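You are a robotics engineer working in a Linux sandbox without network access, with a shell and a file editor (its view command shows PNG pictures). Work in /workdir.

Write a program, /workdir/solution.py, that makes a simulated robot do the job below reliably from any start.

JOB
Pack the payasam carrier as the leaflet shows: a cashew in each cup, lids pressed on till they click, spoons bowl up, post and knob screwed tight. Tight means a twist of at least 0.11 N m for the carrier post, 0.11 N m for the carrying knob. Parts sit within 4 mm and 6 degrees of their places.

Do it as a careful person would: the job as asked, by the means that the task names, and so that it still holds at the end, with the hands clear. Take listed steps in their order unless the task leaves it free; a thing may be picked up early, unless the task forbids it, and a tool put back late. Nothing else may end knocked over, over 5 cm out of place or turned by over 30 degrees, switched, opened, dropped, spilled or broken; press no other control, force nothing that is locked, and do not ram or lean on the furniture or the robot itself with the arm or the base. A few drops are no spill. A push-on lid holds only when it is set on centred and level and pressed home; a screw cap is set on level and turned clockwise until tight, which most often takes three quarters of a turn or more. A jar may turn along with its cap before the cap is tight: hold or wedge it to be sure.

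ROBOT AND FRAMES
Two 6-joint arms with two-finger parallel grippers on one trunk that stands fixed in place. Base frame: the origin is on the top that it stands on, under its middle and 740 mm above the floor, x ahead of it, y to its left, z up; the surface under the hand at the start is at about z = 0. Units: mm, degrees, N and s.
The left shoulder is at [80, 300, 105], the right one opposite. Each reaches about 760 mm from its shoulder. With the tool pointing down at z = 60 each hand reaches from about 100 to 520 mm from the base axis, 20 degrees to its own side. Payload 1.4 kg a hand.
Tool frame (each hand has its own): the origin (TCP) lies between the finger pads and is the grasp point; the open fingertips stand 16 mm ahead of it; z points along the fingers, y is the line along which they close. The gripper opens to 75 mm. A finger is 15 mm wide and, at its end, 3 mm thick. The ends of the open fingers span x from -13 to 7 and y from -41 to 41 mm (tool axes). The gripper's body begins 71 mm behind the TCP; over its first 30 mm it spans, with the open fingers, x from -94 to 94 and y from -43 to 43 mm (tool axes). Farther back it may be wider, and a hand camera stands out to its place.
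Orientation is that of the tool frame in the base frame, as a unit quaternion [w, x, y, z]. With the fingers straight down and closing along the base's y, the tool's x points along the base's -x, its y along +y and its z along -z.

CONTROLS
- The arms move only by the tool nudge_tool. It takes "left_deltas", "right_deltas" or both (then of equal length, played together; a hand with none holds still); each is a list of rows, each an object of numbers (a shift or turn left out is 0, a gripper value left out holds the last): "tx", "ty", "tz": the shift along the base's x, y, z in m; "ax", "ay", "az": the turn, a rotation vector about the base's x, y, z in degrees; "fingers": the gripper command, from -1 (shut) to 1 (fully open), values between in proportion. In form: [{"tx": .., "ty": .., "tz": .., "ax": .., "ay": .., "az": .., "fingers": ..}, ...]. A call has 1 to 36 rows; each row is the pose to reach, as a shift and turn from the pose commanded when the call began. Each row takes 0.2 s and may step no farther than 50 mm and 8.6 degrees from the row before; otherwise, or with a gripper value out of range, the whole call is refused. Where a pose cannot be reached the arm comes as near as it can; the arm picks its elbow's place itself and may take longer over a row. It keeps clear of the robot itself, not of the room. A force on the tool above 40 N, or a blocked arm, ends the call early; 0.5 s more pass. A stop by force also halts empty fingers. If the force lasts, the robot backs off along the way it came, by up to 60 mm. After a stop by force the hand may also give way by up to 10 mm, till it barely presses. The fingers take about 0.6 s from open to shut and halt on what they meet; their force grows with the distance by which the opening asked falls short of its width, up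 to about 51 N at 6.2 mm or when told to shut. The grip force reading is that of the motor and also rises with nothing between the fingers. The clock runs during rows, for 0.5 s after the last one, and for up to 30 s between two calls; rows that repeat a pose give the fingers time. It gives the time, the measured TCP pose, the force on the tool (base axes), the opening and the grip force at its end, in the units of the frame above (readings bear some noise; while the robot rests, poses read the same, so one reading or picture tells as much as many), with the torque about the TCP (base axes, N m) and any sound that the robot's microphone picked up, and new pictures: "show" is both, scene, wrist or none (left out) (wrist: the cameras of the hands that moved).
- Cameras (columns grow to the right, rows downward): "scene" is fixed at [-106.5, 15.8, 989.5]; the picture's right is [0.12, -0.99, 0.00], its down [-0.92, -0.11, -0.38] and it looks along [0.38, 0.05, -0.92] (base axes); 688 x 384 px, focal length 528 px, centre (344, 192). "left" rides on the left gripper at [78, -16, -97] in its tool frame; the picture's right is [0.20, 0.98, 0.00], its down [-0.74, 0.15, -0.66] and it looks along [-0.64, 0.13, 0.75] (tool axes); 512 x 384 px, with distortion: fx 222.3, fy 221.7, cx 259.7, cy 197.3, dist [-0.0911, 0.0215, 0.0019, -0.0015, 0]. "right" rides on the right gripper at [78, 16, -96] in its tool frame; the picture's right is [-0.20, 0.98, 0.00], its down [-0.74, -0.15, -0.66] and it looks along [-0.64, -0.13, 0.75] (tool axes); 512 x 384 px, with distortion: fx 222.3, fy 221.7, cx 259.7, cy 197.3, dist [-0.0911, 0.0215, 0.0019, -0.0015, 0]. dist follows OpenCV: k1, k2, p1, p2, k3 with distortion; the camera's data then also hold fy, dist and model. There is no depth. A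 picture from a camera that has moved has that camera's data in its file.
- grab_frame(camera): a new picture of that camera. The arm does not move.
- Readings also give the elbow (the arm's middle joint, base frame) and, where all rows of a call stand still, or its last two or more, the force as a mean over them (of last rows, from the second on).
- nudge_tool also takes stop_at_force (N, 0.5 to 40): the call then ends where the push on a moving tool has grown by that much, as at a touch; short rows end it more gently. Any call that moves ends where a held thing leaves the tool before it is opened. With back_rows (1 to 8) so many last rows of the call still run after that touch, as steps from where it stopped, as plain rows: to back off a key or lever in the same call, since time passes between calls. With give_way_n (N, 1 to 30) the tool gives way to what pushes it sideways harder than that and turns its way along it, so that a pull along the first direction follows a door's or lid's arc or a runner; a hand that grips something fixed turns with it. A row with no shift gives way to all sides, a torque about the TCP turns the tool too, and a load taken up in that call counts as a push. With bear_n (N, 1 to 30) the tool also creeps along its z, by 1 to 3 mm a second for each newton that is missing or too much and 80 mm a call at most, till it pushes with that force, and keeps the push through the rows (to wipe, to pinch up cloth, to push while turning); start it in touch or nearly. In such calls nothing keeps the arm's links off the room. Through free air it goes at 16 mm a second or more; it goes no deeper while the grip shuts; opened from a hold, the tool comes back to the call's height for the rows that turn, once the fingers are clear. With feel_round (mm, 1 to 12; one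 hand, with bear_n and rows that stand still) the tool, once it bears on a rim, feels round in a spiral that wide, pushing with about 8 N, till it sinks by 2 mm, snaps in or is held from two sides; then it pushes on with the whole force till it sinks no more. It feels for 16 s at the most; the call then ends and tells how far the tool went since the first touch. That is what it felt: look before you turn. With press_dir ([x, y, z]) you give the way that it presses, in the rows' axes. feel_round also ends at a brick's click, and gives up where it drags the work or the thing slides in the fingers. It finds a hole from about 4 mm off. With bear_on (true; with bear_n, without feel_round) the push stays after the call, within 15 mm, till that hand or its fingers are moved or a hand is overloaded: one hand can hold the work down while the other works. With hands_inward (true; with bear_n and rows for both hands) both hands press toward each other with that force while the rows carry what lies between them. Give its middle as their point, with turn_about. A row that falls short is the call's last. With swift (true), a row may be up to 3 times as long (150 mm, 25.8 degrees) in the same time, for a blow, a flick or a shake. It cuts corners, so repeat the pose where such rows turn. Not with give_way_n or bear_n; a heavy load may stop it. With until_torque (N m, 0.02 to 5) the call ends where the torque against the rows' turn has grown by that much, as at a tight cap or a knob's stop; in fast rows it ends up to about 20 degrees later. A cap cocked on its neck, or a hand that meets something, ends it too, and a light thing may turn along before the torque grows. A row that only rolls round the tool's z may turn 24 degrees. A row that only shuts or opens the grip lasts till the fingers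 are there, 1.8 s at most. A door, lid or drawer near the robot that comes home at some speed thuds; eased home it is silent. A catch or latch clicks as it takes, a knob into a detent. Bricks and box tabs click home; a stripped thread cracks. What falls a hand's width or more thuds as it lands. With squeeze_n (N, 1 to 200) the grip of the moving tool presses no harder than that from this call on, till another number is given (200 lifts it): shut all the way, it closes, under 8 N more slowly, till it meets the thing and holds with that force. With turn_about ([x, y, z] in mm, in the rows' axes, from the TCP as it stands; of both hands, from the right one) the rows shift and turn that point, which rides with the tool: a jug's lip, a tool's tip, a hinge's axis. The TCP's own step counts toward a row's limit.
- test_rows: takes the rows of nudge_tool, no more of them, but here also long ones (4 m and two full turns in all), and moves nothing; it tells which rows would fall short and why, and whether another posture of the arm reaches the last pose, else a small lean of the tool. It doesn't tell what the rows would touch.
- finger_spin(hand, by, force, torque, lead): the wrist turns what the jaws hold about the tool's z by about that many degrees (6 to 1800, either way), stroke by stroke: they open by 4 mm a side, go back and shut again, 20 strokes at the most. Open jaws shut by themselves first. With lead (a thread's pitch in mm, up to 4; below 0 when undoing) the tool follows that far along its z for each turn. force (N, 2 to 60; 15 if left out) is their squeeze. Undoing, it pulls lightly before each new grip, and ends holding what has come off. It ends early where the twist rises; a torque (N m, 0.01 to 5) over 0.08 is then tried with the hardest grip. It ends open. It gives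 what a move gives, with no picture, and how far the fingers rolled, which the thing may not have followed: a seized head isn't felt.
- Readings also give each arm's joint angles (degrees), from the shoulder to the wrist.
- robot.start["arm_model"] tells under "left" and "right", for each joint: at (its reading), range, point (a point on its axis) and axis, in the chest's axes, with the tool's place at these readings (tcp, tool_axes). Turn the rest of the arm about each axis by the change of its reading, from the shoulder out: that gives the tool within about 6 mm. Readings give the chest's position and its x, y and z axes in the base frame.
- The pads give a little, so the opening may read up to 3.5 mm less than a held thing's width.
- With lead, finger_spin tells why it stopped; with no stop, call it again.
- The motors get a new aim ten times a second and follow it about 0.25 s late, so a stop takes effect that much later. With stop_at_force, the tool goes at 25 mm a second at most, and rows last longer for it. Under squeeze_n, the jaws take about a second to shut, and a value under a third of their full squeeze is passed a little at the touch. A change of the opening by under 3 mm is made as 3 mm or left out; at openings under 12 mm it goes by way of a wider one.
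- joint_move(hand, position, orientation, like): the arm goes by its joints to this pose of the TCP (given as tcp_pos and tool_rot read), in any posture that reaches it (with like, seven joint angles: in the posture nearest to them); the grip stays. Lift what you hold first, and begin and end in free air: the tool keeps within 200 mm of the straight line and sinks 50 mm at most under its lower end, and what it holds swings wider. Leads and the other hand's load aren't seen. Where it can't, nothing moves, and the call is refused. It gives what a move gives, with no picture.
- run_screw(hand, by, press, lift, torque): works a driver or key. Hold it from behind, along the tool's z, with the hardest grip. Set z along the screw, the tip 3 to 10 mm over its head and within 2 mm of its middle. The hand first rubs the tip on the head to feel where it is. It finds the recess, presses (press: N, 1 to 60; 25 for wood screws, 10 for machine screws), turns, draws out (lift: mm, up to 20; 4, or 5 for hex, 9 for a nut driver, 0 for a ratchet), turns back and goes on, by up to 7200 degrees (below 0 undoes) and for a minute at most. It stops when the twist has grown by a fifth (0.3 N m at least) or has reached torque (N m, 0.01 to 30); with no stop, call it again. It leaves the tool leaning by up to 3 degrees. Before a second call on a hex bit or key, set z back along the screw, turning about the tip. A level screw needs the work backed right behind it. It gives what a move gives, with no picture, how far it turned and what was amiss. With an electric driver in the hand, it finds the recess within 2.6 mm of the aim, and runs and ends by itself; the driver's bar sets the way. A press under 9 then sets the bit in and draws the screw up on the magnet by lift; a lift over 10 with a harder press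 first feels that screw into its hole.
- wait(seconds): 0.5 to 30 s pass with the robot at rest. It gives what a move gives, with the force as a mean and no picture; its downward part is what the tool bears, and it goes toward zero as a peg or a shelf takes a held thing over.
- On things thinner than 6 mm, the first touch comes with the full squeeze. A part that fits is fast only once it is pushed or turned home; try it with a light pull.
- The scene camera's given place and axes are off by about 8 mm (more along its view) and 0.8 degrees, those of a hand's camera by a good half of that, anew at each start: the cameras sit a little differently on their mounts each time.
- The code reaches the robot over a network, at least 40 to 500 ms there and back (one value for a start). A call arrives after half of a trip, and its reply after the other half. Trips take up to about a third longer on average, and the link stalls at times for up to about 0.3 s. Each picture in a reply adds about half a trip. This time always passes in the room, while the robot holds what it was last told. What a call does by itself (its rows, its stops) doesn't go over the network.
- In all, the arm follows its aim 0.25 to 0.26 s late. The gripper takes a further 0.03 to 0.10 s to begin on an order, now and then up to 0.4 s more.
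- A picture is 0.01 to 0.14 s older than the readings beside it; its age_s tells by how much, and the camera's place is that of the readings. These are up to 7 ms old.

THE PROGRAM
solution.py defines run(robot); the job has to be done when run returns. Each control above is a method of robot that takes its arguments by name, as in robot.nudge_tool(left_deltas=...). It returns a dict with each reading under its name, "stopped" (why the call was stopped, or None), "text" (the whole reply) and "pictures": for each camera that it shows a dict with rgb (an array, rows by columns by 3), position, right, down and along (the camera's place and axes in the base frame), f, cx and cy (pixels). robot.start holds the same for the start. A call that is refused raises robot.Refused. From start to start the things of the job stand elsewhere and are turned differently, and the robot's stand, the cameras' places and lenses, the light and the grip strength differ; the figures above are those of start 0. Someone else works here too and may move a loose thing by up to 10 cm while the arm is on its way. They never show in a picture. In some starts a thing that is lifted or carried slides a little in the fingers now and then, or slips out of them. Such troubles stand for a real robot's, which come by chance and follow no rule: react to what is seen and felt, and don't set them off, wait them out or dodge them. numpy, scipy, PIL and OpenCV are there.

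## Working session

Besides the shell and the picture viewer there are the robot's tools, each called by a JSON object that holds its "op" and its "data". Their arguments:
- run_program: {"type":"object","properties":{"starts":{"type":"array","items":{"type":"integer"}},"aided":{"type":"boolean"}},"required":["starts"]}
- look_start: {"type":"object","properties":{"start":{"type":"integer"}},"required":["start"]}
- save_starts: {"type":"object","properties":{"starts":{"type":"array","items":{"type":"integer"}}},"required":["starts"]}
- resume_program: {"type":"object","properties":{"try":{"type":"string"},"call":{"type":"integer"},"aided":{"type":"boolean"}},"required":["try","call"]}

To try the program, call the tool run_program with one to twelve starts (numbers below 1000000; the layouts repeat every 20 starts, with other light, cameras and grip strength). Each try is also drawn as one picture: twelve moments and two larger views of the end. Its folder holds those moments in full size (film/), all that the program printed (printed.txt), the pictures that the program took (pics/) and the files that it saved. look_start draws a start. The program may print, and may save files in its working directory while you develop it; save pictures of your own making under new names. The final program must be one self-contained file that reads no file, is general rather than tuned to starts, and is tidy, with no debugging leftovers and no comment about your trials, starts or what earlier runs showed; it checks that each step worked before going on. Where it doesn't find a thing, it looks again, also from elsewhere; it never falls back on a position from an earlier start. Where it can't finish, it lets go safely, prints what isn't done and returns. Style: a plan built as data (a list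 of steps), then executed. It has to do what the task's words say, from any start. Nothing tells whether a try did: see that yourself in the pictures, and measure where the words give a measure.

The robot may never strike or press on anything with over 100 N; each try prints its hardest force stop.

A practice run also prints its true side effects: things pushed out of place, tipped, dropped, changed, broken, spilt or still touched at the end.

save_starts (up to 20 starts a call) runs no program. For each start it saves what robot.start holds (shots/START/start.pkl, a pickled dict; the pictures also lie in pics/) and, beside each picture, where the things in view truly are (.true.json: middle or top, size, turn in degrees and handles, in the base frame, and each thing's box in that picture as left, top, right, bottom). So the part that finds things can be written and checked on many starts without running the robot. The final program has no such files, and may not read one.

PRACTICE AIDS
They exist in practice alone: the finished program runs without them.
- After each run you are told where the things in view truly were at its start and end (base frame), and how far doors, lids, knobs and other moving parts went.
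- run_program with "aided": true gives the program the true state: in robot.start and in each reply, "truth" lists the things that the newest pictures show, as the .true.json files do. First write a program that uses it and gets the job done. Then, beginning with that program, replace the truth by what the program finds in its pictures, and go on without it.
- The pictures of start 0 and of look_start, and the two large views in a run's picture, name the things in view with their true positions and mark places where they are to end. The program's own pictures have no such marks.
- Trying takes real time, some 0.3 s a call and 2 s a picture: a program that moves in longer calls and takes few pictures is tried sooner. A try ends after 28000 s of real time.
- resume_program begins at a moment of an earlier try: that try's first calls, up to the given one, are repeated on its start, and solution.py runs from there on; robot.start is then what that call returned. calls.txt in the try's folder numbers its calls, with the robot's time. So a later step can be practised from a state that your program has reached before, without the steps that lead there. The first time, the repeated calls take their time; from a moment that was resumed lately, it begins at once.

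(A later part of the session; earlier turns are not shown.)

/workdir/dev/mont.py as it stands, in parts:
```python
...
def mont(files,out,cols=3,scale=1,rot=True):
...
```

```bash
cd /workdir; cat src/d_room.py
```

```text
# -------------------------------------------------------------------- room

WORK_AREA = ((110, 480), (-620, 620))


def resting(aside, height=0.1, yaw=0.0):
    """The doubt about a thing that stands level."""
    return spread(aside, aside, height, 0.1, 0.1, yaw)


def columns(shape):
    """Upright cylinders (x, y, top, radius) that together hold a shape."""
    found = []
    for piece in shape.pieces:
        if isinstance(piece, Lathe):
            found += [(*piece.at[:2], z, r) for r, z in piece.profile
                      if r > 0 and ((piece.profile >= (r, z)).all(1)).sum() == 1]
        else:
            found += [(x, y, z + r, max(r, 2.5)) for x, y, z, r in piece.knots[::3]]
    return np.array(found)


def hand_cloud(arm, opening):
    """Points on the fingers, the gripper's body and the camera, in the tool frame."""
    points = [(x, y, -68) for x in np.linspace(-94, 25, 10) for y in np.linspace(-opening / 2 - 25, opening / 2 + 25, 9)]
    points += [(x, y, -82) for x in (60, 78, 95) for y in (-6, 9, 23, 38)]
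    for z in (14, 8, 2, -5, -14, -24, -35, -45, -55):
        back, thick = -6 - 0.88 * (14 - z), np.interp(z, (-55, -14, 14), (25, 7.5, 3))
        points += [(x, s * (opening / 2 + y), z) for x in np.linspace(back, 6.5, int(2.6 - back / 9))
                   for y in (0, thick) for s in (-1, 1)]
    return np.array(points) * [1, -arm.side, 1]


class Room:
    """What is known of the table: the things on it, and how to see them and keep clear of them."""

    def __init__(self, robot):
        self.robot, self.belief, self.bodies = robot, Belief(), []
        self.arms = [Arm(robot, name, self.belief) for name in ('left', 'right')]
        self.carrier, self.trays, self.far_side = None, [], np.inf

    def add(self, kind, local, cov, parent=None):
        self.bodies.append(Body(self.belief, kind, local, cov, parent))
        return self.bodies[-1]

    def all(self, kind):
        return [body for body in self.bodies if body.kind is kind]

    def snap(self, arm):
        return Shot(self.robot.grab_frame(camera=arm.name)['pictures'][arm.name], arm.camera.pose())

    def see_fingers(self, arm):
        """Learns from the fingers' outline how the camera sits on the hand."""
        shot = self.snap(arm)
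        shape = Shape(*(Wire(np.c_[edge, np.zeros(len(edge))]) for edge in arm.finger_edges()))
        about = apply(arm.pose(), shape.middle)
        rows = arm.motion(about) - arm.camera.motion(about)
        fit = match(shot, shape, arm.pose(), rows @ self.belief.cov @ rows.T)
        if fit.support > 0.4:
            self.belief.update(rows, fit.weight, fit.pull)
        return fit.support > 0.4

    def look(self, arm, doubts=None):
        """Takes a picture and follows every known thing in it, the most telling one first.

        doubts gives, for things that may have shifted, how far to look round them.
        """
        shot, doubts = self.snap(arm), doubts or {}
        shot.arm, shot.fits = arm, {}
        shot.free[278:] = 0
        for edge in arm.finger_edges():
            shot.blot(shot.free, apply(arm.pose(), edge), 3)
        eye = shot.camera[:3, 3]
        for body in sorted(self.bodies, key=lambda b: norm(b.middle() - eye) / b.kind.shape.size):
            if norm(body.middle() - eye) < 290 + 2 * body.kind.shape.size:
                self.follow(shot, body, doubts.get(body))
        shot.camera = arm.camera.pose()
        return shot

    def screens(self, shot, body):
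        """The shapes and poses of the other things that may hide this one."""
        eye, middle, found = shot.camera[:3, 3], body.middle(), []
        for other in self.bodies:
            if other is not body and len(other.kind.shape.bands):
                offset, ray = other.middle() - eye, middle - eye
                nearest = ray * np.clip(offset @ ray / (ray @ ray), 0, 1)
                if norm(offset - nearest) < other.kind.shape.size + body.kind.shape.size:
                    found.append((other.kind.shape, other.pose()))
        return found

    def sight(self, shot, body):
        """How the state moves a thing, about its middle, relative to the shot's camera."""
        shot.camera = shot.arm.camera.pose()
        return body.motion(body.middle()) - shot.arm.camera.motion(body.middle())

    def follow(self, shot, body, doubt=None):
        """Fits a thing's outline in the newest shot and takes the result in if it is clear."""
        rows, sway, kind = self.sight(shot, body), body.sway(body.middle()), body.kind
        cov, screens = rows @ self.belief.cov @ rows.T, self.screens(shot, body)
        fit = match(shot, kind.shape, body.pose(), cov, screens)
        if doubt is not None:
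            wide = match(shot, kind.shape, body.pose(), cov + sway @ doubt @ sway.T, screens)
            if wide and wide.share > 0.2 and wide.support > max(kind.clear, fit.support if fit else 0) + 0.05:
                self.belief.loosen(body, doubt)
                fit = wide
        shot.fits[body] = fit
        if fit and fit.support > kind.clear:
            self.belief.update(rows, fit.weight, fit.pull)
            body.misses = 0
        elif fit and fit.share > 0.5:
            body.misses += 1

    def catch_carrier(self, shot):
        """Finds the carrier in a shot whose camera may still stand far from where it is thought."""
        if self.carrier:
            self.bodies.remove(self.carrier)
        score, pose = self.search(CARRIER, [shot], 1)[0]
        if self.carrier:
            self.bodies.append(self.carrier)
        if score < 0.12:
            return False
        fresh = not self.carrier
        carrier = self.carrier or Body(self.belief, CARRIER, pose, resting(60, yaw=7))
        about, seen_at = carrier.middle(), shot.project(apply(pose, CARRIER.shape.middle))
        rows, flow = self.sight(shot, carrier), shot.flow(about[None], about)[0] / 5
        cov = rows @ self.belief.cov @ rows.T
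        gain = cov @ flow.T @ inv(flow @ cov @ flow.T + np.eye(2))
        twist, cov = gain @ (seen_at - shot.project(about)) / 5, cov - gain @ flow @ cov
        yaws = range(0, 90, 15) if fresh else (0, 0, 0)
        fits = [match(shot, CARRIER.shape, twisted(carrier.pose() @ frame(axes=spin(yaw)), twist, about), cov, seed=k)
                for k, yaw in enumerate(yaws)]
        yaw, fit = max(zip(yaws, fits), key=lambda pair: pair[1].support if pair[1] else 0)
        if not fit or fit.support < CARRIER.clear:
            return False
        carrier.local = carrier.local @ frame(axes=spin(yaw))
        self.belief.update(rows, fit.weight / 4, (fit.pull + fit.weight @ twist) / 4)
        if fresh:
            self.carrier = carrier
            self.bodies.append(carrier)
        self.follow(shot, carrier)
        return True

    def evidence(self, shot, kind, places, blur):
        """How much a shot speaks for a thing at each of these nearby places and each of its turns."""
        eye, centre = shot.camera[:3, 3], places.mean(0)
        distance, shape = norm(centre - eye), kind.shape
        scores, weights = np.zeros((2, len(kind.yaws), len(places)))
        if distance > 400 + shape.size or not shot.free[shot.index(shot.project(places + shape.middle))].any():
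            return scores, weights
        for k, axes in enumerate(spin(np.array(kind.yaws, float))):
            spots = shot.index(shot.project(places[:, None] + kind.patch @ axes.T))
            shown, (mean, scale) = shot.unexplained[spots], kind.tint
            alike = np.exp(-0.5 * np.square((shot.tint[spots] - mean) / scale).sum(2))
            alike = (alike * shown).sum(1) / np.maximum(shown.sum(1), 1)
            weights[k] = shown.mean(1) ** 2 * (250 / distance) ** 2
            likely = alike > 0.1
            if likely.any():
                near = (eye - centre) @ axes
                points, tangents, normals = shape.outline(near, max(3, shape.size / 10))
                keep = np.flatnonzero(~shape.hides(points + 0.3 * normals, near))
                points, tangents = (v[keep[::len(keep) // 90 + 1]] @ axes.T for v in (points, tangents))
                spots = shot.index(shot.project(places[likely, None] + points))
                shown, bins = shot.unexplained[spots], shot.across(centre + points, tangents)[2]
                edge = (shot.ridge(blur)[(bins, *spots)] * shown).sum(1) / (shown.sum(1) + 3)
                scores[k, likely] = (edge + 0.03) * np.sqrt(alike[likely]) * blur
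        return scores, weights

    def search(self, kind, shots, count):
        """The likeliest free places for things of a kind, as (score, pose), best first."""
        step = float(np.clip(round(kind.shape.radius / 10), 2, 6))
        xs, ys = (np.arange(*ends, step) for ends in WORK_AREA)
        grid = np.stack(np.broadcast_arrays(xs[:, None], ys, 0.), -1)
        grid[..., 2] = self.floor(grid)
        total, weight = np.zeros((2, len(kind.yaws), len(xs), len(ys)), np.float32)
        tile = int(90 / step)
        for shot in shots:
            shot.unexplained = shot.free.copy()
            for body in self.bodies:
                if body.kind is not STAND:
                    shot.blot(shot.unexplained, apply(body.pose(), body.kind.shape.cloud), 1)
            scores, weights = np.zeros((2, *total.shape), np.float32)
            for i in range(0, len(xs), tile):
                for j in range(0, len(ys), tile):
                    part = grid[i:i + tile, j:j + tile]
                    found = self.evidence(shot, kind, part.reshape(-1, 3), 3 if kind is CARRIER else 1)
                    cell = np.s_[:, i:i + tile, j:j + tile]
                    scores[cell], weights[cell] = (f.reshape(-1, *part.shape[:2]) for f in found)
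            total += weights * np.array([cv2.dilate(s, np.ones((3, 3))) + s for s in scores]) / 2
            weight += weights
        score, best = total / (weight + 0.4), []
        taken = [(body.place(), body.kind.shape.radius) for body in self.bodies if body.kind is not STAND]
        for _ in range(count):
            for place, radius in taken:
                score[:, norm((grid - place)[..., :2], axis=2) < radius + 0.7 * kind.shape.radius] = -1
            k, i, j = np.unravel_index(score.argmax(), score.shape)
            best.append((score[k, i, j], frame(grid[i, j], spin(float(kind.yaws[k])))))
            taken = [(grid[i, j], kind.shape.radius)]
        return best

    def find_trays(self, shots):
        """The trays, as the rectangles round what looks teal from above."""
        xs, ys = (np.arange(low - 40, high + 40, 2.) for low, high in WORK_AREA)
        grid = np.stack(np.broadcast_arrays(xs[:, None], ys, TRAY_RIM - 2), -1)
        teal = weight = 1e-3
        for shot in shots:
            spots = shot.index(shot.project(grid))
            near = shot.free[spots] * (250 / norm(grid - shot.camera[:3, 3], axis=2)) ** 4
            teal, weight = teal + near * (shot.tint[spots][..., 0] < -0.2), weight + near
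        mask = cv2.morphologyEx(np.uint8((teal / weight > 0.5) & (weight > 0.05)), cv2.MORPH_OPEN, np.ones((4, 4)))
        self.trays = []
        for contour in cv2.findContours(mask, cv2.RETR_EXTERNAL, cv2.CHAIN_APPROX_SIMPLE)[0]:
            if cv2.contourArea(contour) > 2500:
                (x, y), size, yaw = cv2.minAreaRect(np.float32(grid[contour[:, 0, 1], contour[:, 0, 0], :2]))
                self.trays.append((frame((x, y, 0), spin(yaw)), np.divide(size, 2)))

    def floor(self, points):
        """The height of what things stand on: a tray or the table."""
        inside = np.zeros(points.shape[:-1], bool)
        for pose, half in self.trays:
            inside |= (abs(apply(inv(pose), points)[..., :2]) < half).all(-1)
        return inside * TRAY_FLOOR

    def obstacles(self, ignore=()):
        """Upright cylinders (x, y, top, radius) round the trays' rims and all that is not in a hand."""
        found = [np.zeros((0, 4))]
        for pose, half in self.trays:
            corners = (half - 3.5) * [(1, 1), (-1, 1), (-1, -1), (1, -1), (1, 1)]
            rim = np.vstack([np.linspace(a, b, 45) for a, b in zip(corners, corners[1:])])
            found.append(np.c_[apply(pose, np.c_[rim, [TRAY_RIM] * len(rim)]), [4] * len(rim)])
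        for body in self.bodies:
            if body not in ignore and not isinstance(body.parent, Arm):
                own = columns(body.kind.shape)
                found.append(np.c_[apply(body.pose(), own[:, :3]), own[:, 3]])
        return np.vstack(found)

    def clearance(self, poses, cloud, ignore=(), wall=True):
        """For each tool pose, how far these points of the hand stay from the things on the table."""
        points = apply(poses.reshape(-1, 4, 4), cloud).astype(np.float32)
        clear = np.minimum((self.far_side if wall else 1e4) + 0.25 * points[..., 2] - points[..., 0], 20)
        clear = np.minimum(clear, np.where(cloud[:, 2] < -20, points[..., 2] - TRAY_FLOOR, 20))
        order = np.argsort(points[..., 2], axis=None)
        flat, clear = points.reshape(-1, 3)[order], clear.ravel()
        for x, y, top, radius in self.obstacles(ignore):
            count = np.searchsorted(flat[:, 2], top + 20)
            low = flat[:count]
            gaps = np.maximum(np.hypot(low[:, 0] - x, low[:, 1] - y) - radius, low[:, 2] - top)
            clear[order[:count]] = np.minimum(clear[order[:count]], gaps)
        return clear.reshape(len(points), -1).min(1)

    def travel(self, arm, goal, opening=None, pace=30):
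        """Lifts the hand as far as needed, swings it over and lowers it to a pose."""
        cloud = hand_cloud(arm, max(arm.width, opening or 0))
        if arm.held:
            cloud = np.vstack([cloud, apply(arm.held.local, arm.held.kind.shape.cloud)])
        ends = arm.pose(), goal
        for lift in range(0, 200, 15):
            level = max(end[2, 3] for end in ends) + lift
            rise, fall = (arm.reaching(frame(np.linspace(end[:3, 3], [*end[:2, 3], level],
                                                         int((level - end[2, 3]) / 25 + 1.95)), end[:3, :3]))
                          for end in ends)
            swing = np.linspace(rise[-1], fall[-1], int(abs(rise[-1] - fall[-1]).max() / 1.5) + 2)
            if self.clearance(arm.truly(swing)[0], cloud, wall=False).min() > 14:
                break
        corner = [rise[-1]] if len(rise) > 1 else []
        arm.drive([*rise[1:], *corner, *fall[::-1]], pace, opening)

    def view(self, arm, place, yaw, tilt, doubts=None):
        self.travel(arm, frame(place, pointing(yaw, tilt)), None if arm.held else FULL_OPENING, pace=40)
        return self.look(arm, doubts)
```

```bash
cd /workdir; cat src/e_job.py; cat src/z_dev.py; cat dev/x1.py
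```

```text
# --------------------------------------------------------------------- job

TILTS = np.arange(0, 46, 5.)
SWEEP = ((190, -60), (200, 80), (210, 220), (210, 360), (210, 490), (300, 430), (300, 280), (300, 130))
NUDGED = resting(5, 0.1, 3)


@dataclass
class Seat:
    """Where a part goes: its pose on a parent, and how far above that its foot meets the mouth."""
    parent: Body
    local: np.ndarray
    depth: float = 0
    play: float = 0.6

    def pose(self):
        return self.parent.pose() @ self.local if self.parent else self.local


@dataclass
class Grasp:
    """A way to move a part: the arm, its tilt, and its yaws on the part and at the seat."""
    cost: float
    arm: Arm
    tilt: float
    take: float
    leave: float


def gripping(kind, yaw, tilt):
    """The tool's pose in the frame of a part that it grips."""
    axes = pointing(yaw, tilt)
    height = kind.tips + 4 * np.sin(tilt * RAD)
    return frame(np.multiply.outer(height, UP) - axes @ TIP, axes)


def raised(pose, height):
    return frame(height * UP) @ pose


def slipping(body):
    """The doubt about a held part that may have slid or swung in the fingers."""
    shift = lever(body.local[:3, 3] - TIP + 5 * UP)
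    return shift @ spread(3, 0.3, 3, 1, 7, 2) @ shift.T


class Job:
    def __init__(self, robot):
        self.room = Room(robot)
        self.arms = self.room.arms

    # ---- finding things

    def park(self, arm):
        place = np.array([210, 400 * arm.side, 180])
        if norm(arm.place() - place) > 30:
            self.room.travel(arm, frame(place, pointing(20 * arm.side, 12)), pace=40)

    def call(self, arm):
        """Makes room for this arm."""
        self.park(next(other for other in self.arms if other is not arm))

    def calibrate(self):
        """Each camera first sees its own fingers, then the carrier from several sides."""
        room = self.room
        for arm in self.arms:
            seen = 0
            for yaw, opening in ((25, 75), (25, 50), (10, 62), (40, 75), (0, 55), (30, 65)):
                if seen < 3:
                    room.travel(arm, frame((270, 260 * arm.side, 230), pointing(-yaw * arm.side, 45)), opening, 40)
                    arm.grip(opening)
                    seen += room.see_fingers(arm)
            self.park(arm)
        for arm in self.arms:
            self.call(arm)
            for y, z in ((60, 190), (-60, 190), (160, 190), (0, 160), (-130, 170)):
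                place = np.array([190, y * arm.side, z])
                if room.carrier:
                    place[1] = room.carrier.place()[1] + (y * 0.5) * arm.side
                if room.catch_carrier(room.view(arm, place, -20 * arm.side, 10, {room.carrier: None})):
                    break
            else:
                raise Trouble('the carrier was not found')
            for back, height, yaw, tilt in ((25, 160, 0, 15), (15, 140, 45, 25), (15, 140, -45, 25)):
                yaw += arm.heading(room.carrier.place())
                room.view(arm, room.carrier.place() + spin(yaw) @ (-back, 0, height), yaw, tilt)
            yield arm

    def sweep(self, arm, shift=(0, 0)):
        self.call(arm)
        return [self.room.view(arm, (x + shift[0], y * arm.side + shift[1], 175), -25 * arm.side * (y < 100), 10)
                for x, y in SWEEP]

    def notice(self, kind, shots):
        """Adds the things of a kind that are still missing and that these shots show."""
        room = self.room
        for score, pose in room.search(kind, shots, kind.count - len(room.all(kind))):
            if score > 0.14 and kind is SPOON:
                room.add(STAND, frame(pose[:3, 3] - (3, 0, 0)), resting(3))
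                room.add(kind, pose, spread(4, 3, 0.5, 2, 3, 4))
            elif score > 0.14:
                room.add(kind, pose, resting(3.5, 0.2, 15 * (kind is CASHEW)))

    def survey(self):
        room = self.room
        shots = [shot for arm in self.calibrate() for shot in self.sweep(arm)]
        room.find_trays(shots)
        for kind in (PLATE, CUP, LID, KNOB, WASHER, SPOON, POST, CASHEW):
            self.notice(kind, shots)
        room.far_side = max(body.place()[0] for body in room.bodies) + 45

    # ---- choosing grasps

    def costs(self, arm, body, pose, yaws, rise, gap):
        """What it costs to have the hand on a part at this pose, for each yaw and tilt."""
        yaw, tilt = (grid.ravel() for grid in np.meshgrid(yaws, TILTS, indexing='ij'))
        tools = pose @ gripping(body.kind, yaw, tilt)
        margin = arm.postures(np.array([tools, raised(tools, rise)]))[1].reshape(2, -1).min(0)
        fits = margin > 2
        cost = np.full(len(tools), np.inf)
        if fits.any():
            clear = self.room.clearance(tools[fits], hand_cloud(arm, body.kind.width + gap), [body])
            aside = wrapped(bearing(tools[fits, :3, 1]) - 90 - arm.heading(pose[:3, 3]))
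            cost[fits] = (np.maximum(9 - margin[fits], 0) ** 2 / 8 + np.maximum(8 - clear, 0) ** 2 / 4
                          + (aside / 60) ** 2 + np.where(clear < 0, np.inf, 0))
        return cost.reshape(len(yaws), -1)

    def grasps(self, body, start, seat):
        """Each arm's best way to move a part from a pose to a seat, the cheapest first."""
        kind, found, around = body.kind, [], np.arange(0, 360, 10.)
        takes = np.array(kind.sides, float) if kind.sides else around
        for arm in self.arms:
            cost = self.costs(arm, body, start, takes, 42 if kind is SPOON else 15, 14) + ((TILTS - 12) / 15) ** 2
            if kind is SPOON:
                leaves = takes
                cost = cost[:, None] + self.costs(arm, body, seat.pose(), leaves, seat.depth + 10, 10)
            else:
                leaves = around
                cost = cost[:, None] + self.costs(arm, body, seat.pose(), leaves, seat.depth + 10, 10)
            i, j, k = np.unravel_index(cost.argmin(), cost.shape)
            found.append(Grasp(cost[i, j, k], arm, TILTS[k], takes[i], leaves[j]))
        return sorted(found, key=lambda grasp: grasp.cost)

    # ---- taking and leaving

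    def take(self, body, grasp):
        room, arm, kind = self.room, grasp.arm, body.kind
        opening = min(kind.width + 15, FULL_OPENING)
        above = kind.shape.height - kind.tips

        def aim(height=0.):
            return raised(body.pose() @ gripping(kind, grasp.take, grasp.tilt), height)

        self.call(arm)
        room.travel(arm, aim(above + 25), max(opening, 45))
        if not room.look(arm, {body: NUDGED}).shows(body):
            raise Trouble(f'the {kind.name} is not where it was')
        arm.drive(arm.reaching(aim(min(above, 25) + 6)), 12, opening)
        arm.settle(aim(min(above, 25) + 6), 1.5, TIP)
        room.look(arm, {body: NUDGED})
        arm.drive(arm.reaching(aim(2)), 8)
        arm.settle(aim(), 1.0, TIP)
        room.look(arm)
        arm.settle(aim(), 1.2, TIP)
        arm.grip(0, squeeze_n=kind.squeeze)
        arm.grip(0)
        if not kind.width - 5 < arm.width < kind.width + 4:
            raise Trouble(f'the fingers closed to {arm.width} mm on the {kind.name}')
        self.hold(arm, body)
        arm.drive(arm.reaching(np.array([raised(arm.pose(), h) for h in ((14, 28, 42) if kind is SPOON else (15,))])), 8)
        room.look(arm, {body: slipping(body)})

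    def hold(self, arm, body):
        """Notes that a part is now centred between the pads."""
        local = inv(arm.pose()) @ body.pose()
        pinch = apply(local, (body.kind.tips + 5) * UP)
        local = twisted(local, np.array([0, -pinch[1], 0, 0, 0, 0]), pinch)
        axis = local[:3, 2]
        local = twisted(local, np.r_[0, 0, 0, np.cross(axis, unit(axis * [1, 0, 1])) / RAD], pinch * [1, 0, 1])
        shift = lever(local[:3, 3] - pinch)
        cov = shift @ spread(0.8, 0.3, 0.8, 0.6, 1.5, 1) @ shift.T
        if body.kind is CASHEW:
            cov += spread(1, 1, 1, 6, 6, 6)
        body.attach(arm, arm.pose() @ local, cov)
        arm.held = body

    def carrying(self, grasp, seat, height):
        """The tool's pose that has the held part upright, this far above its seat."""
        body, goal = grasp.arm.held, seat.pose()
        axes = (goal @ gripping(body.kind, grasp.leave, grasp.tilt))[:3, :3]
        if body.kind is not CASHEW:
            axes = righting(axes @ body.local[:3, 2]) @ axes
        return frame(goal[:3, 3] + height * UP - axes @ body.local[:3, 3], axes)

    def line_up(self, grasp, seat):
        """Brings the held part just over the mouth of its seat."""
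        room, arm = self.room, grasp.arm
        body = arm.held
        room.travel(arm, self.carrying(grasp, seat, seat.depth + 18), pace=25)
        room.look(arm, {body: slipping(body), room.carrier: NUDGED})
        arm.drive(arm.reaching(self.carrying(grasp, seat, seat.depth + 8)), 8)
        arm.settle(self.carrying(grasp, seat, seat.depth + 4), 1.5, body.local[:3, 3])
        room.look(arm, {body: slipping(body)})
        arm.settle(self.carrying(grasp, seat, seat.depth + 3), seat.play, body.local[:3, 3])

    def offset(self, body, seat):
        return body.place() - seat.pose()[:3, 3]

    def release(self, arm, parent, pose, cov, gap=10):
        body, arm.held = arm.held, None
        arm.grip(min(body.kind.width + gap, FULL_OPENING))
        body.attach(parent, pose, cov)
        height = body.kind.shape.height - body.kind.tips + 12
        arm.drive(arm.reaching(np.array([raised(arm.pose(), h) for h in np.linspace(0, height, 4)[1:]])), 10)


def run(robot):
    job = Job(robot)
    job.survey()


import pickle as _pk, time as _tm, traceback as _tb, io as _io
class _Rec:
    def __init__(s, robot):
        s._r, s.log, s.start, s.Refused, s.base = robot, [], robot.start, robot.Refused, 0
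    def __getattr__(s, name):
        if name.startswith('_'): raise AttributeError(name)
        f = getattr(s._r, name)
        def call(**kw):
            rep = f(**kw); keep = dict(rep)
            if rep.get('pictures'):
                keep['pictures'] = {c: {**p, 'rgb': None} for c, p in rep['pictures'].items()}
            s.log.append((name, kw, keep))
            odd = [l for l in rep['text'].split('\n') if l and not l.startswith(('left', 'right', 'time', 'chest', 'pic'))]
            if name != 'grab_frame' and (rep['stopped'] or odd): say('  !', name, rep['stopped'], ' | '.join(odd)[:300])
            return rep
        return call
_KINDS = {k.name: k for k in list(globals().values()) if isinstance(k, Kind)}
_CLS = {k: v for k, v in globals().items() if isinstance(v, type) and v.__module__ == __name__}
def say(*a):
    with open('trace.txt', 'a') as f: print(REC.base + len(REC.log), *a, file=f)
def _dump(obj, name):
    class P(_pk.Pickler):
        def persistent_id(s, o):
            if isinstance(o, Kind): return 'K' + o.name
            if isinstance(o, _Rec): return 'R'
            if isinstance(o, type) and _CLS.get(o.__name__) is o: return 'C' + o.__name__
    with open(name, 'wb') as f: P(f).dump(obj)
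def _load(name):
    class U(_pk.Unpickler):
        def persistent_load(s, p): return REC if p == 'R' else (_KINDS if p[0] == 'K' else _CLS)[p[1:]]
    return U(open(name, 'rb')).load()
def ckpt(job, name=''):
    n = REC.base + len(REC.log); _dump(job, f'ck_{n}.pkl'); say('CKPT', name)
def resume(run, n):
    REC.base = n; return _load(f'/workdir/runs/{run}/ck_{n}.pkl')
def _draw(room, shot, s=1.5):
    im = cv2.resize(np.clip((shot.image / 20) ** 2 - 8, 0, 255).astype(np.uint8)[:, :, ::-1], None, fx=s, fy=s, interpolation=cv2.INTER_CUBIC); tx = []
    for b, f in shot.fits.items():
        P = outline(shot, b.kind.shape, b.pose(), room.screens(shot, b), 4)[0]
        if not len(P) or not f: continue
        U = shot.project(P)
        for u, v in U: cv2.circle(im, (int((u + .5) * s * 16 - 8), int((v + .5) * s * 16 - 8)), 7, (0, 255, 0) if f.support > b.kind.clear else (0, 0, 255), -1, cv2.LINE_AA, 4)
    im = im[::-1, ::-1].copy(); n = REC.base + len(REC.log)
    cv2.putText(im, str(n), (5, 20), 0, .7, (0, 0, 255), 2); cv2.imwrite(f'o_{n:04d}.jpg', im, [1, 88])
_look = Room.look
def _look2(self, arm, doubts=None):
    before = {b: b.local.copy() for b in self.bodies}; p0 = arm.place()
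    shot = _look(self, arm, doubts); _draw(self, shot)
    say('  look', arm.name[0], (arm.place() - p0).round(1), *[f'{b.kind.name}:{f.support:.2f}/{f.share:.1f}' + (f'>{between(before[b], b.local).round(1)}' if norm(between(before[b], b.local)) > 1 else '') for b, f in shot.fits.items() if f and (b in (doubts or {}) or b is arm.held or b is self.carrier or f.support < b.kind.clear and f.share > .5 or norm(between(before[b], b.local)) > 3)])
    return shot
Room.look = _look2
_settle = Arm.settle
def _settle2(self, goal, tolerance, point=(0, 0, 0), *a, **k):
    n = len(REC.log); e0 = apply(self.pose(), point) - apply(goal, point); r = _settle(self, goal, tolerance, point, *a, **k)
    say('  settle', len(REC.log) - n, e0.round(1), '->', (apply(self.pose(), point) - apply(goal, point)).round(1), between(goal, self.pose())[3:].round(1)); return r
Arm.settle = _settle2
_run = run
def run(robot):
    np.set_printoptions(suppress=True, linewidth=200)
    rec, t0, c0 = _Rec(robot), _tm.time(), _tm.process_time()
    globals()['REC'] = rec
    try: globals().get('experiment', _run)(rec)
    except Exception: say(_tb.format_exc()); print(_tb.format_exc()[-600:])
    _pk.dump((dict(robot.start), rec.log), open('log.pkl', 'wb'))
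    print('real', round(_tm.time() - t0), 'cpu', round(_tm.process_time() - c0))
def experiment(robot):
    job = Job(robot); job.survey(); room = job.room
    for b in room.bodies: say(b.kind.name, b.place().round(1))
    say([a.errors.round(2) for a in job.arms]); ckpt(job, 'survey')
    post = room.all(POST)[0]; seat = Seat(room.carrier, frame((0, 0, DECK)), STUD_TOP - DECK)
    G = job.grasps(post, post.pose(), seat); say([(g.cost, g.arm.name, g.tilt, g.take, g.leave) for g in G]); g = G[0]; arm = g.arm
    job.take(post, g); say('width', arm.width); ckpt(job, 'taken')
    job.line_up(g, seat); ckpt(job, 'lined')
    for k in range(8):
        arm.command([arm.joints + arm.lag + np.linalg.solve(arm.chain.forward(arm.joints)[1], [0, 0, -3, 0, 0, 0])])
        say(job.offset(post, seat).round(1), arm.force)
    room.look(arm, {post: slipping(post)}); ckpt(job, 'down')
```

```bash
cd /workdir; cat dev/rp.py dev/t3.py dev/mont.py; ls runs/008_start0 runs/008_start0/pics | head -80; cat runs/008_start0/trace.txt | head -70
```

```text
import sys,pickle,time,glob; sys.path.insert(0,'/workdir/dev')
from prog import *
from mont import mont
np.set_printoptions(suppress=True,linewidth=200,precision=2)
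NM={'carrier base':CARRIER,'payasam cup':CUP,'keeper plate':PLATE,'thick washer':WASHER,'cup lid':LID,'fried cashew':CASHEW,'payasam spoon':SPOON,'carrier post':POST,'carrying knob':KNOB}
class Rep:
    def __init__(s,run):
        s.d=f'/workdir/runs/{run}'; s.start,s.log=pickle.load(open(s.d+'/log.pkl','rb')); s.i=0; s.k=-1
        s.files=sorted((f for f in glob.glob(s.d+'/pics/*.png') if '/000_' not in f),key=lambda f:int(f.split('/')[-1].split('_')[0]))
        s.room=Room(s); s.A={a.name:a for a in s.room.arms}
    def next(s):
        while s.i<len(s.log):
            n,kw,rep=s.log[s.i]; s.i+=1
            if n=='grab_frame': s.cur=rep; s.k+=1; return s.A[kw['camera']]
            for h in s.A:
                if h+'_deltas' in kw or kw.get('hand')==h: s.A[h].read(rep)
    def grab_frame(s,camera):
        p=dict(s.cur['pictures'][camera]); p['rgb']=cv2.imread(s.files[s.k])[:,:,::-1].copy(); return {'pictures':{camera:p}}
    def truth(s):
        T=[]
        for tr in [s.start.get('truth',[])]+[r.get('truth') or [] for n,k,r in s.log]:
            for t in tr:
                if t['name'] in NM and not any(u['name']==t['name'] and norm(np.subtract(u['centre'],t['centre']))<5 for u in T): T.append(t)
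        return [(NM[t['name']],np.r_[t['centre'][:2],t['foot_top_z'][0]],t['yaw']) for t in T]
def draw(room,shot,s=2,bodies=None):
    im=cv2.resize(np.clip((shot.image/20)**2-8,0,255).astype(np.uint8)[:,:,::-1],None,fx=s,fy=s,interpolation=cv2.INTER_CUBIC); tx=[]
    for b in bodies or room.bodies:
        P=outline(shot,b.kind.shape,b.pose(),room.screens(shot,b))[0]; f=shot.fits.get(b)
        if not len(P): continue
        U=shot.project(P)
        for u,v in U: cv2.circle(im,(int((u+.5)*s*16-8),int((v+.5)*s*16-8)),10,(0,255,0) if f and f.support>b.kind.clear else (0,0,255),-1,cv2.LINE_AA,4)
        if f: tx.append((f'{f.support:.2f}',(np.array([511,383])-U.mean(0))*s))
    im=im[::-1,::-1].copy()
    for t,p in tx: cv2.putText(im,t,tuple(p.astype(int)),0,.45,(255,255,0),1)
    return im
from rp import *
for run_ in sys.argv[1:]:
    r=Rep(run_); room=r.room; T=r.truth(); shots=[]
    for _ in range(6): room.see_fingers(r.next())
    while (a:=r.next()):
        sh=room.look(a); shots.append(sh)
        if not room.carrier:
            t0=time.time(); B=room.search(CARRIER,[sh],2); room.carrier=room.add(CARRIER,B[0][1],resting(12,.1,7)); room.follow(sh,room.carrier)
            print(run_,'carrier %.2f %.2f'%(B[0][0],B[1][0]),B[0][1][:2,3],T[0][1][:2],'%.2f'%sh.fits[room.carrier].support,'%.1fs'%(time.time()-t0))
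    shots=shots[5:13]+shots[18:]
    room.find_trays(shots); print('  trays',[(p[:2,3],round(float(wrapped(bearing(p[:3,0]),90)),1),h) for p,h in room.trays])
    cv2.imwrite('v/b.png',(room.dbg*255).astype(np.uint8)[::-1,::-1])
    off=room.carrier.place()-T[0][1]
    for k in (PLATE,CUP,LID,KNOB,WASHER,POST,SPOON,CASHEW):
        t0=time.time(); B=room.search(k,shots,k.count+1); o=[]
        for sc,p in B:
            d=[norm(p[:2,3]-off[:2]-q[:2]) for kk,q,y in T if kk is k]
            if k in(POST,KNOB): d=[norm(p[:2,3]-off[:2]-[q for kk,q,y in T if kk is PLATE][0][:2]-((148,-17) if k is POST else (93,-24)))]
            o.append('%.2f(%.0f)'%(sc,min(d)))
        for sc,p in B[:-1]: room.add(k,p,resting(3))
        print('  ',k.name,*o,'%.1fs'%(time.time()-t0))
import sys,cv2,numpy as np,glob,os
def mont(files,out,cols=3,scale=1,rot=True):
    ims=[]
    for f in files:
        im=cv2.imread(f) if isinstance(f,str) else f
        if rot and im.shape[1]==512: im=im[::-1,::-1]
        im=cv2.resize(im,None,fx=scale,fy=scale,interpolation=cv2.INTER_CUBIC if scale>1 else cv2.INTER_AREA) if scale!=1 else im.copy()
        if isinstance(f,str): cv2.putText(im,os.path.basename(f)[:-4],(5,18),0,.6,(0,0,255),2)
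        ims.append(im)
    H=max(i.shape[0] for i in ims);W=max(i.shape[1] for i in ims)
    ims=[cv2.copyMakeBorder(i,0,H-i.shape[0],0,W-i.shape[1],0) for i in ims]
    while len(ims)%cols: ims.append(np.zeros_like(ims[0]))
    cv2.imwrite(out,np.vstack([np.hstack(ims[i:i+cols]) for i in range(0,len(ims),cols)]))
if __name__=='__main__':
    d=sys.argv[1]; cols=int(sys.argv[2]); sc=float(sys.argv[3])
    fs=[]
    for a in sys.argv[4:]: fs+=sorted(glob.glob(f'{d}/pics/{a}*.png'))
    mont(fs,'v/m.png',cols,sc)
runs/008_start0:
calls.txt
ck_69.pkl
film
film.png
log.pkl
o_0022.jpg
o_0024.jpg
o_0026.jpg
o_0028.jpg
o_0030.jpg
o_0032.jpg
o_0034.jpg
o_0036.jpg
o_0038.jpg
o_0040.jpg
o_0042.jpg
o_0044.jpg
o_0047.jpg
o_0049.jpg
o_0051.jpg
o_0053.jpg
o_0055.jpg
o_0057.jpg
o_0059.jpg
o_0061.jpg
o_0063.jpg
o_0065.jpg
o_0067.jpg
o_0069.jpg
pics
printed.txt
solution.py
trace.txt

runs/008_start0/pics:
000_left.json
000_left.png
000_right.json
000_right.png
000_scene.json
000_scene.png
003_left.json
003_left.png
007_left.json
007_left.png
010_left.json
010_left.png
015_right.json
015_right.png
019_right.json
019_right.png
022_right.json
022_right.png
026_left.json
026_left.png
029_left.json
029_left.png
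031_left.json
031_left.png
034_left.json
034_left.png
036_left.json
036_left.png
039_left.json
039_left.png
041_left.json
041_left.png
043_left.json
043_left.png
046_left.json
046_left.png
048_left.json
048_left.png
050_left.json
050_left.png
053_left.json
053_left.png
057_right.json
057_right.png
22   look l [0. 0. 0.]
24   look l [-0.4  1.5  0.6] carrier:0.45/1.0>[ 1.1  3.1 -0.   0.   0.   0. ]
26   look l [ 0.  -1.   0.8] carrier:0.43/0.8
28   look l [0.  0.5 0.9] carrier:0.44/0.8>[ 0.3  1.3 -0.  -0.   0.  -0.2]
30   look l [-0.3 -0.1 -0.8] carrier:0.45/1.0
32   look l [ 0.6  1.3 -1.1] carrier:0.45/1.0
34   look l [ 0.2 -1.1  1.5] carrier:0.45/0.9>[-0.4 -1.1  0.   0.   0.   0. ]
36   look l [ 0.8 -0.9  0.6] carrier:0.44/0.7
38   look l [0. 0. 0.]
40   look l [ 1.  -1.1  0.7] carrier:0.49/0.1
42   look l [-0.1 -0.3  0.3] carrier:0.43/0.6
44   look l [-0.6 -0.   0.4] carrier:0.44/0.9
47   look r [-0.7 -1.5 -3.8] carrier:0.44/1.0
49   look r [ 0.5 -0.1  1. ] carrier:0.42/1.0
51   look r [-0.3 -0.3  1.5] carrier:0.46/0.8
53   look r [-0.6  0.5  0.5] carrier:0.45/0.8
55   look r [ 0.2 -1.2 -1.7] carrier:0.43/1.0
57   look r [ 0.2  0.5 -0.1] carrier:0.46/0.8
59   look r [0.5 1.2 1.1] carrier:0.42/0.6
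61   look r [0. 0. 0.]
63   look r [0. 0. 0.]
65   look r [0. 0. 0.]
67   look r [0.7 2.1 1.1] carrier:0.49/0.1
69   look r [0.3 0.2 0.5] carrier:0.40/0.6
69 carrier [312.8  69.7   0. ]
69 plate [ 265. -280.    4.]
69 cup [230. 319.   4.]
69 cup [227. 220.   4.]
69 cup [362. 337.   4.]
69 cup [404. 262.   4.]
69 lid [254. -95.   4.]
69 lid [335. -95.   4.]
69 lid [ 254. -179.    4.]
69 lid [ 335. -179.    4.]
69 knob [ 356. -306.    4.]
69 washer [ 368. -260.    4.]
69 stand [ 411. -138.    4.]
69 spoon [ 414. -138.    4.]
69 stand [411. -88.   4.]
69 spoon [414. -88.   4.]
69 stand [ 403. -298.    4.]
69 spoon [ 406. -298.    4.]
69 stand [ 411. -238.    4.]
69 spoon [ 414. -238.    4.]
69 cashew [310. 250.   4.]
69 cashew [228. 426.   4.]
69 cashew [298. 354.   4.]
69 cashew [302. 434.   4.]
69 [array([[ 0.21, -0.68,  0.02,  0.69,  0.94,  0.72],
       [ 0.  ,  0.65,  0.3 ,  1.02,  0.46,  0.  ],
       [ 0.16,  0.01,  0.02,  0.02,  0.11,  0.07],
       [ 0.  , -0.  , -0.  ,  0.  , -0.  , -0.  ]]), array([[-0.13, -0.09,  0.05,  0.78, -1.33,  1.54],
       [ 0.  ,  0.57,  0.33,  1.34,  0.04,  0.  ],
       [ 0.16,  0.06,  0.11,  0.03,  0.12,  0.05],
       [ 0.  , -0.04, -0.04, -0.09, -0.  , -0.01]])]
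69 CKPT survey
69 Traceback (most recent call last):
  File "solution.py", line 1239, in run
    try: globals().get('experiment', _run)(rec)
         ~~~~~~~~~~~~~~~~~~~~~~~~~~~~~~~~~^^^^^
  File "solution.py", line 1247, in experiment
    post = room.all(POST)[0]; seat = Seat(room.carrier, frame((0, 0, DECK)), STUD_TOP - DECK)
           ~~~~~~~~~~~~~~^^^
IndexError: list index out of range
```

```bash
cd /workdir; ls runs/008_start0/pics | grep png | tr '\n' ' '; python3 - <<'E'
import sys; sys.path.insert(0,'dev')
from mont import *
fs=sorted(glob.glob('runs/008_start0/pics/*right.png'))[-8:]
mont(fs[:2]+fs[2:4]+fs[5:],'v/m.png',3,1)
E
```

```text
000_left.png 000_right.png 000_scene.png 003_left.png 007_left.png 010_left.png 015_right.png 019_right.png 022_right.png 026_left.png 029_left.png 031_left.png 034_left.png 036_left.png 039_left.png 041_left.png 043_left.png 046_left.png 048_left.png 050_left.png 053_left.png 057_right.png 059_right.png 062_right.png 064_right.png 067_right.png 069_right.png 071_right.png 074_right.png 076_right.png 078_right.png 080_right.png 083_right.png 
```

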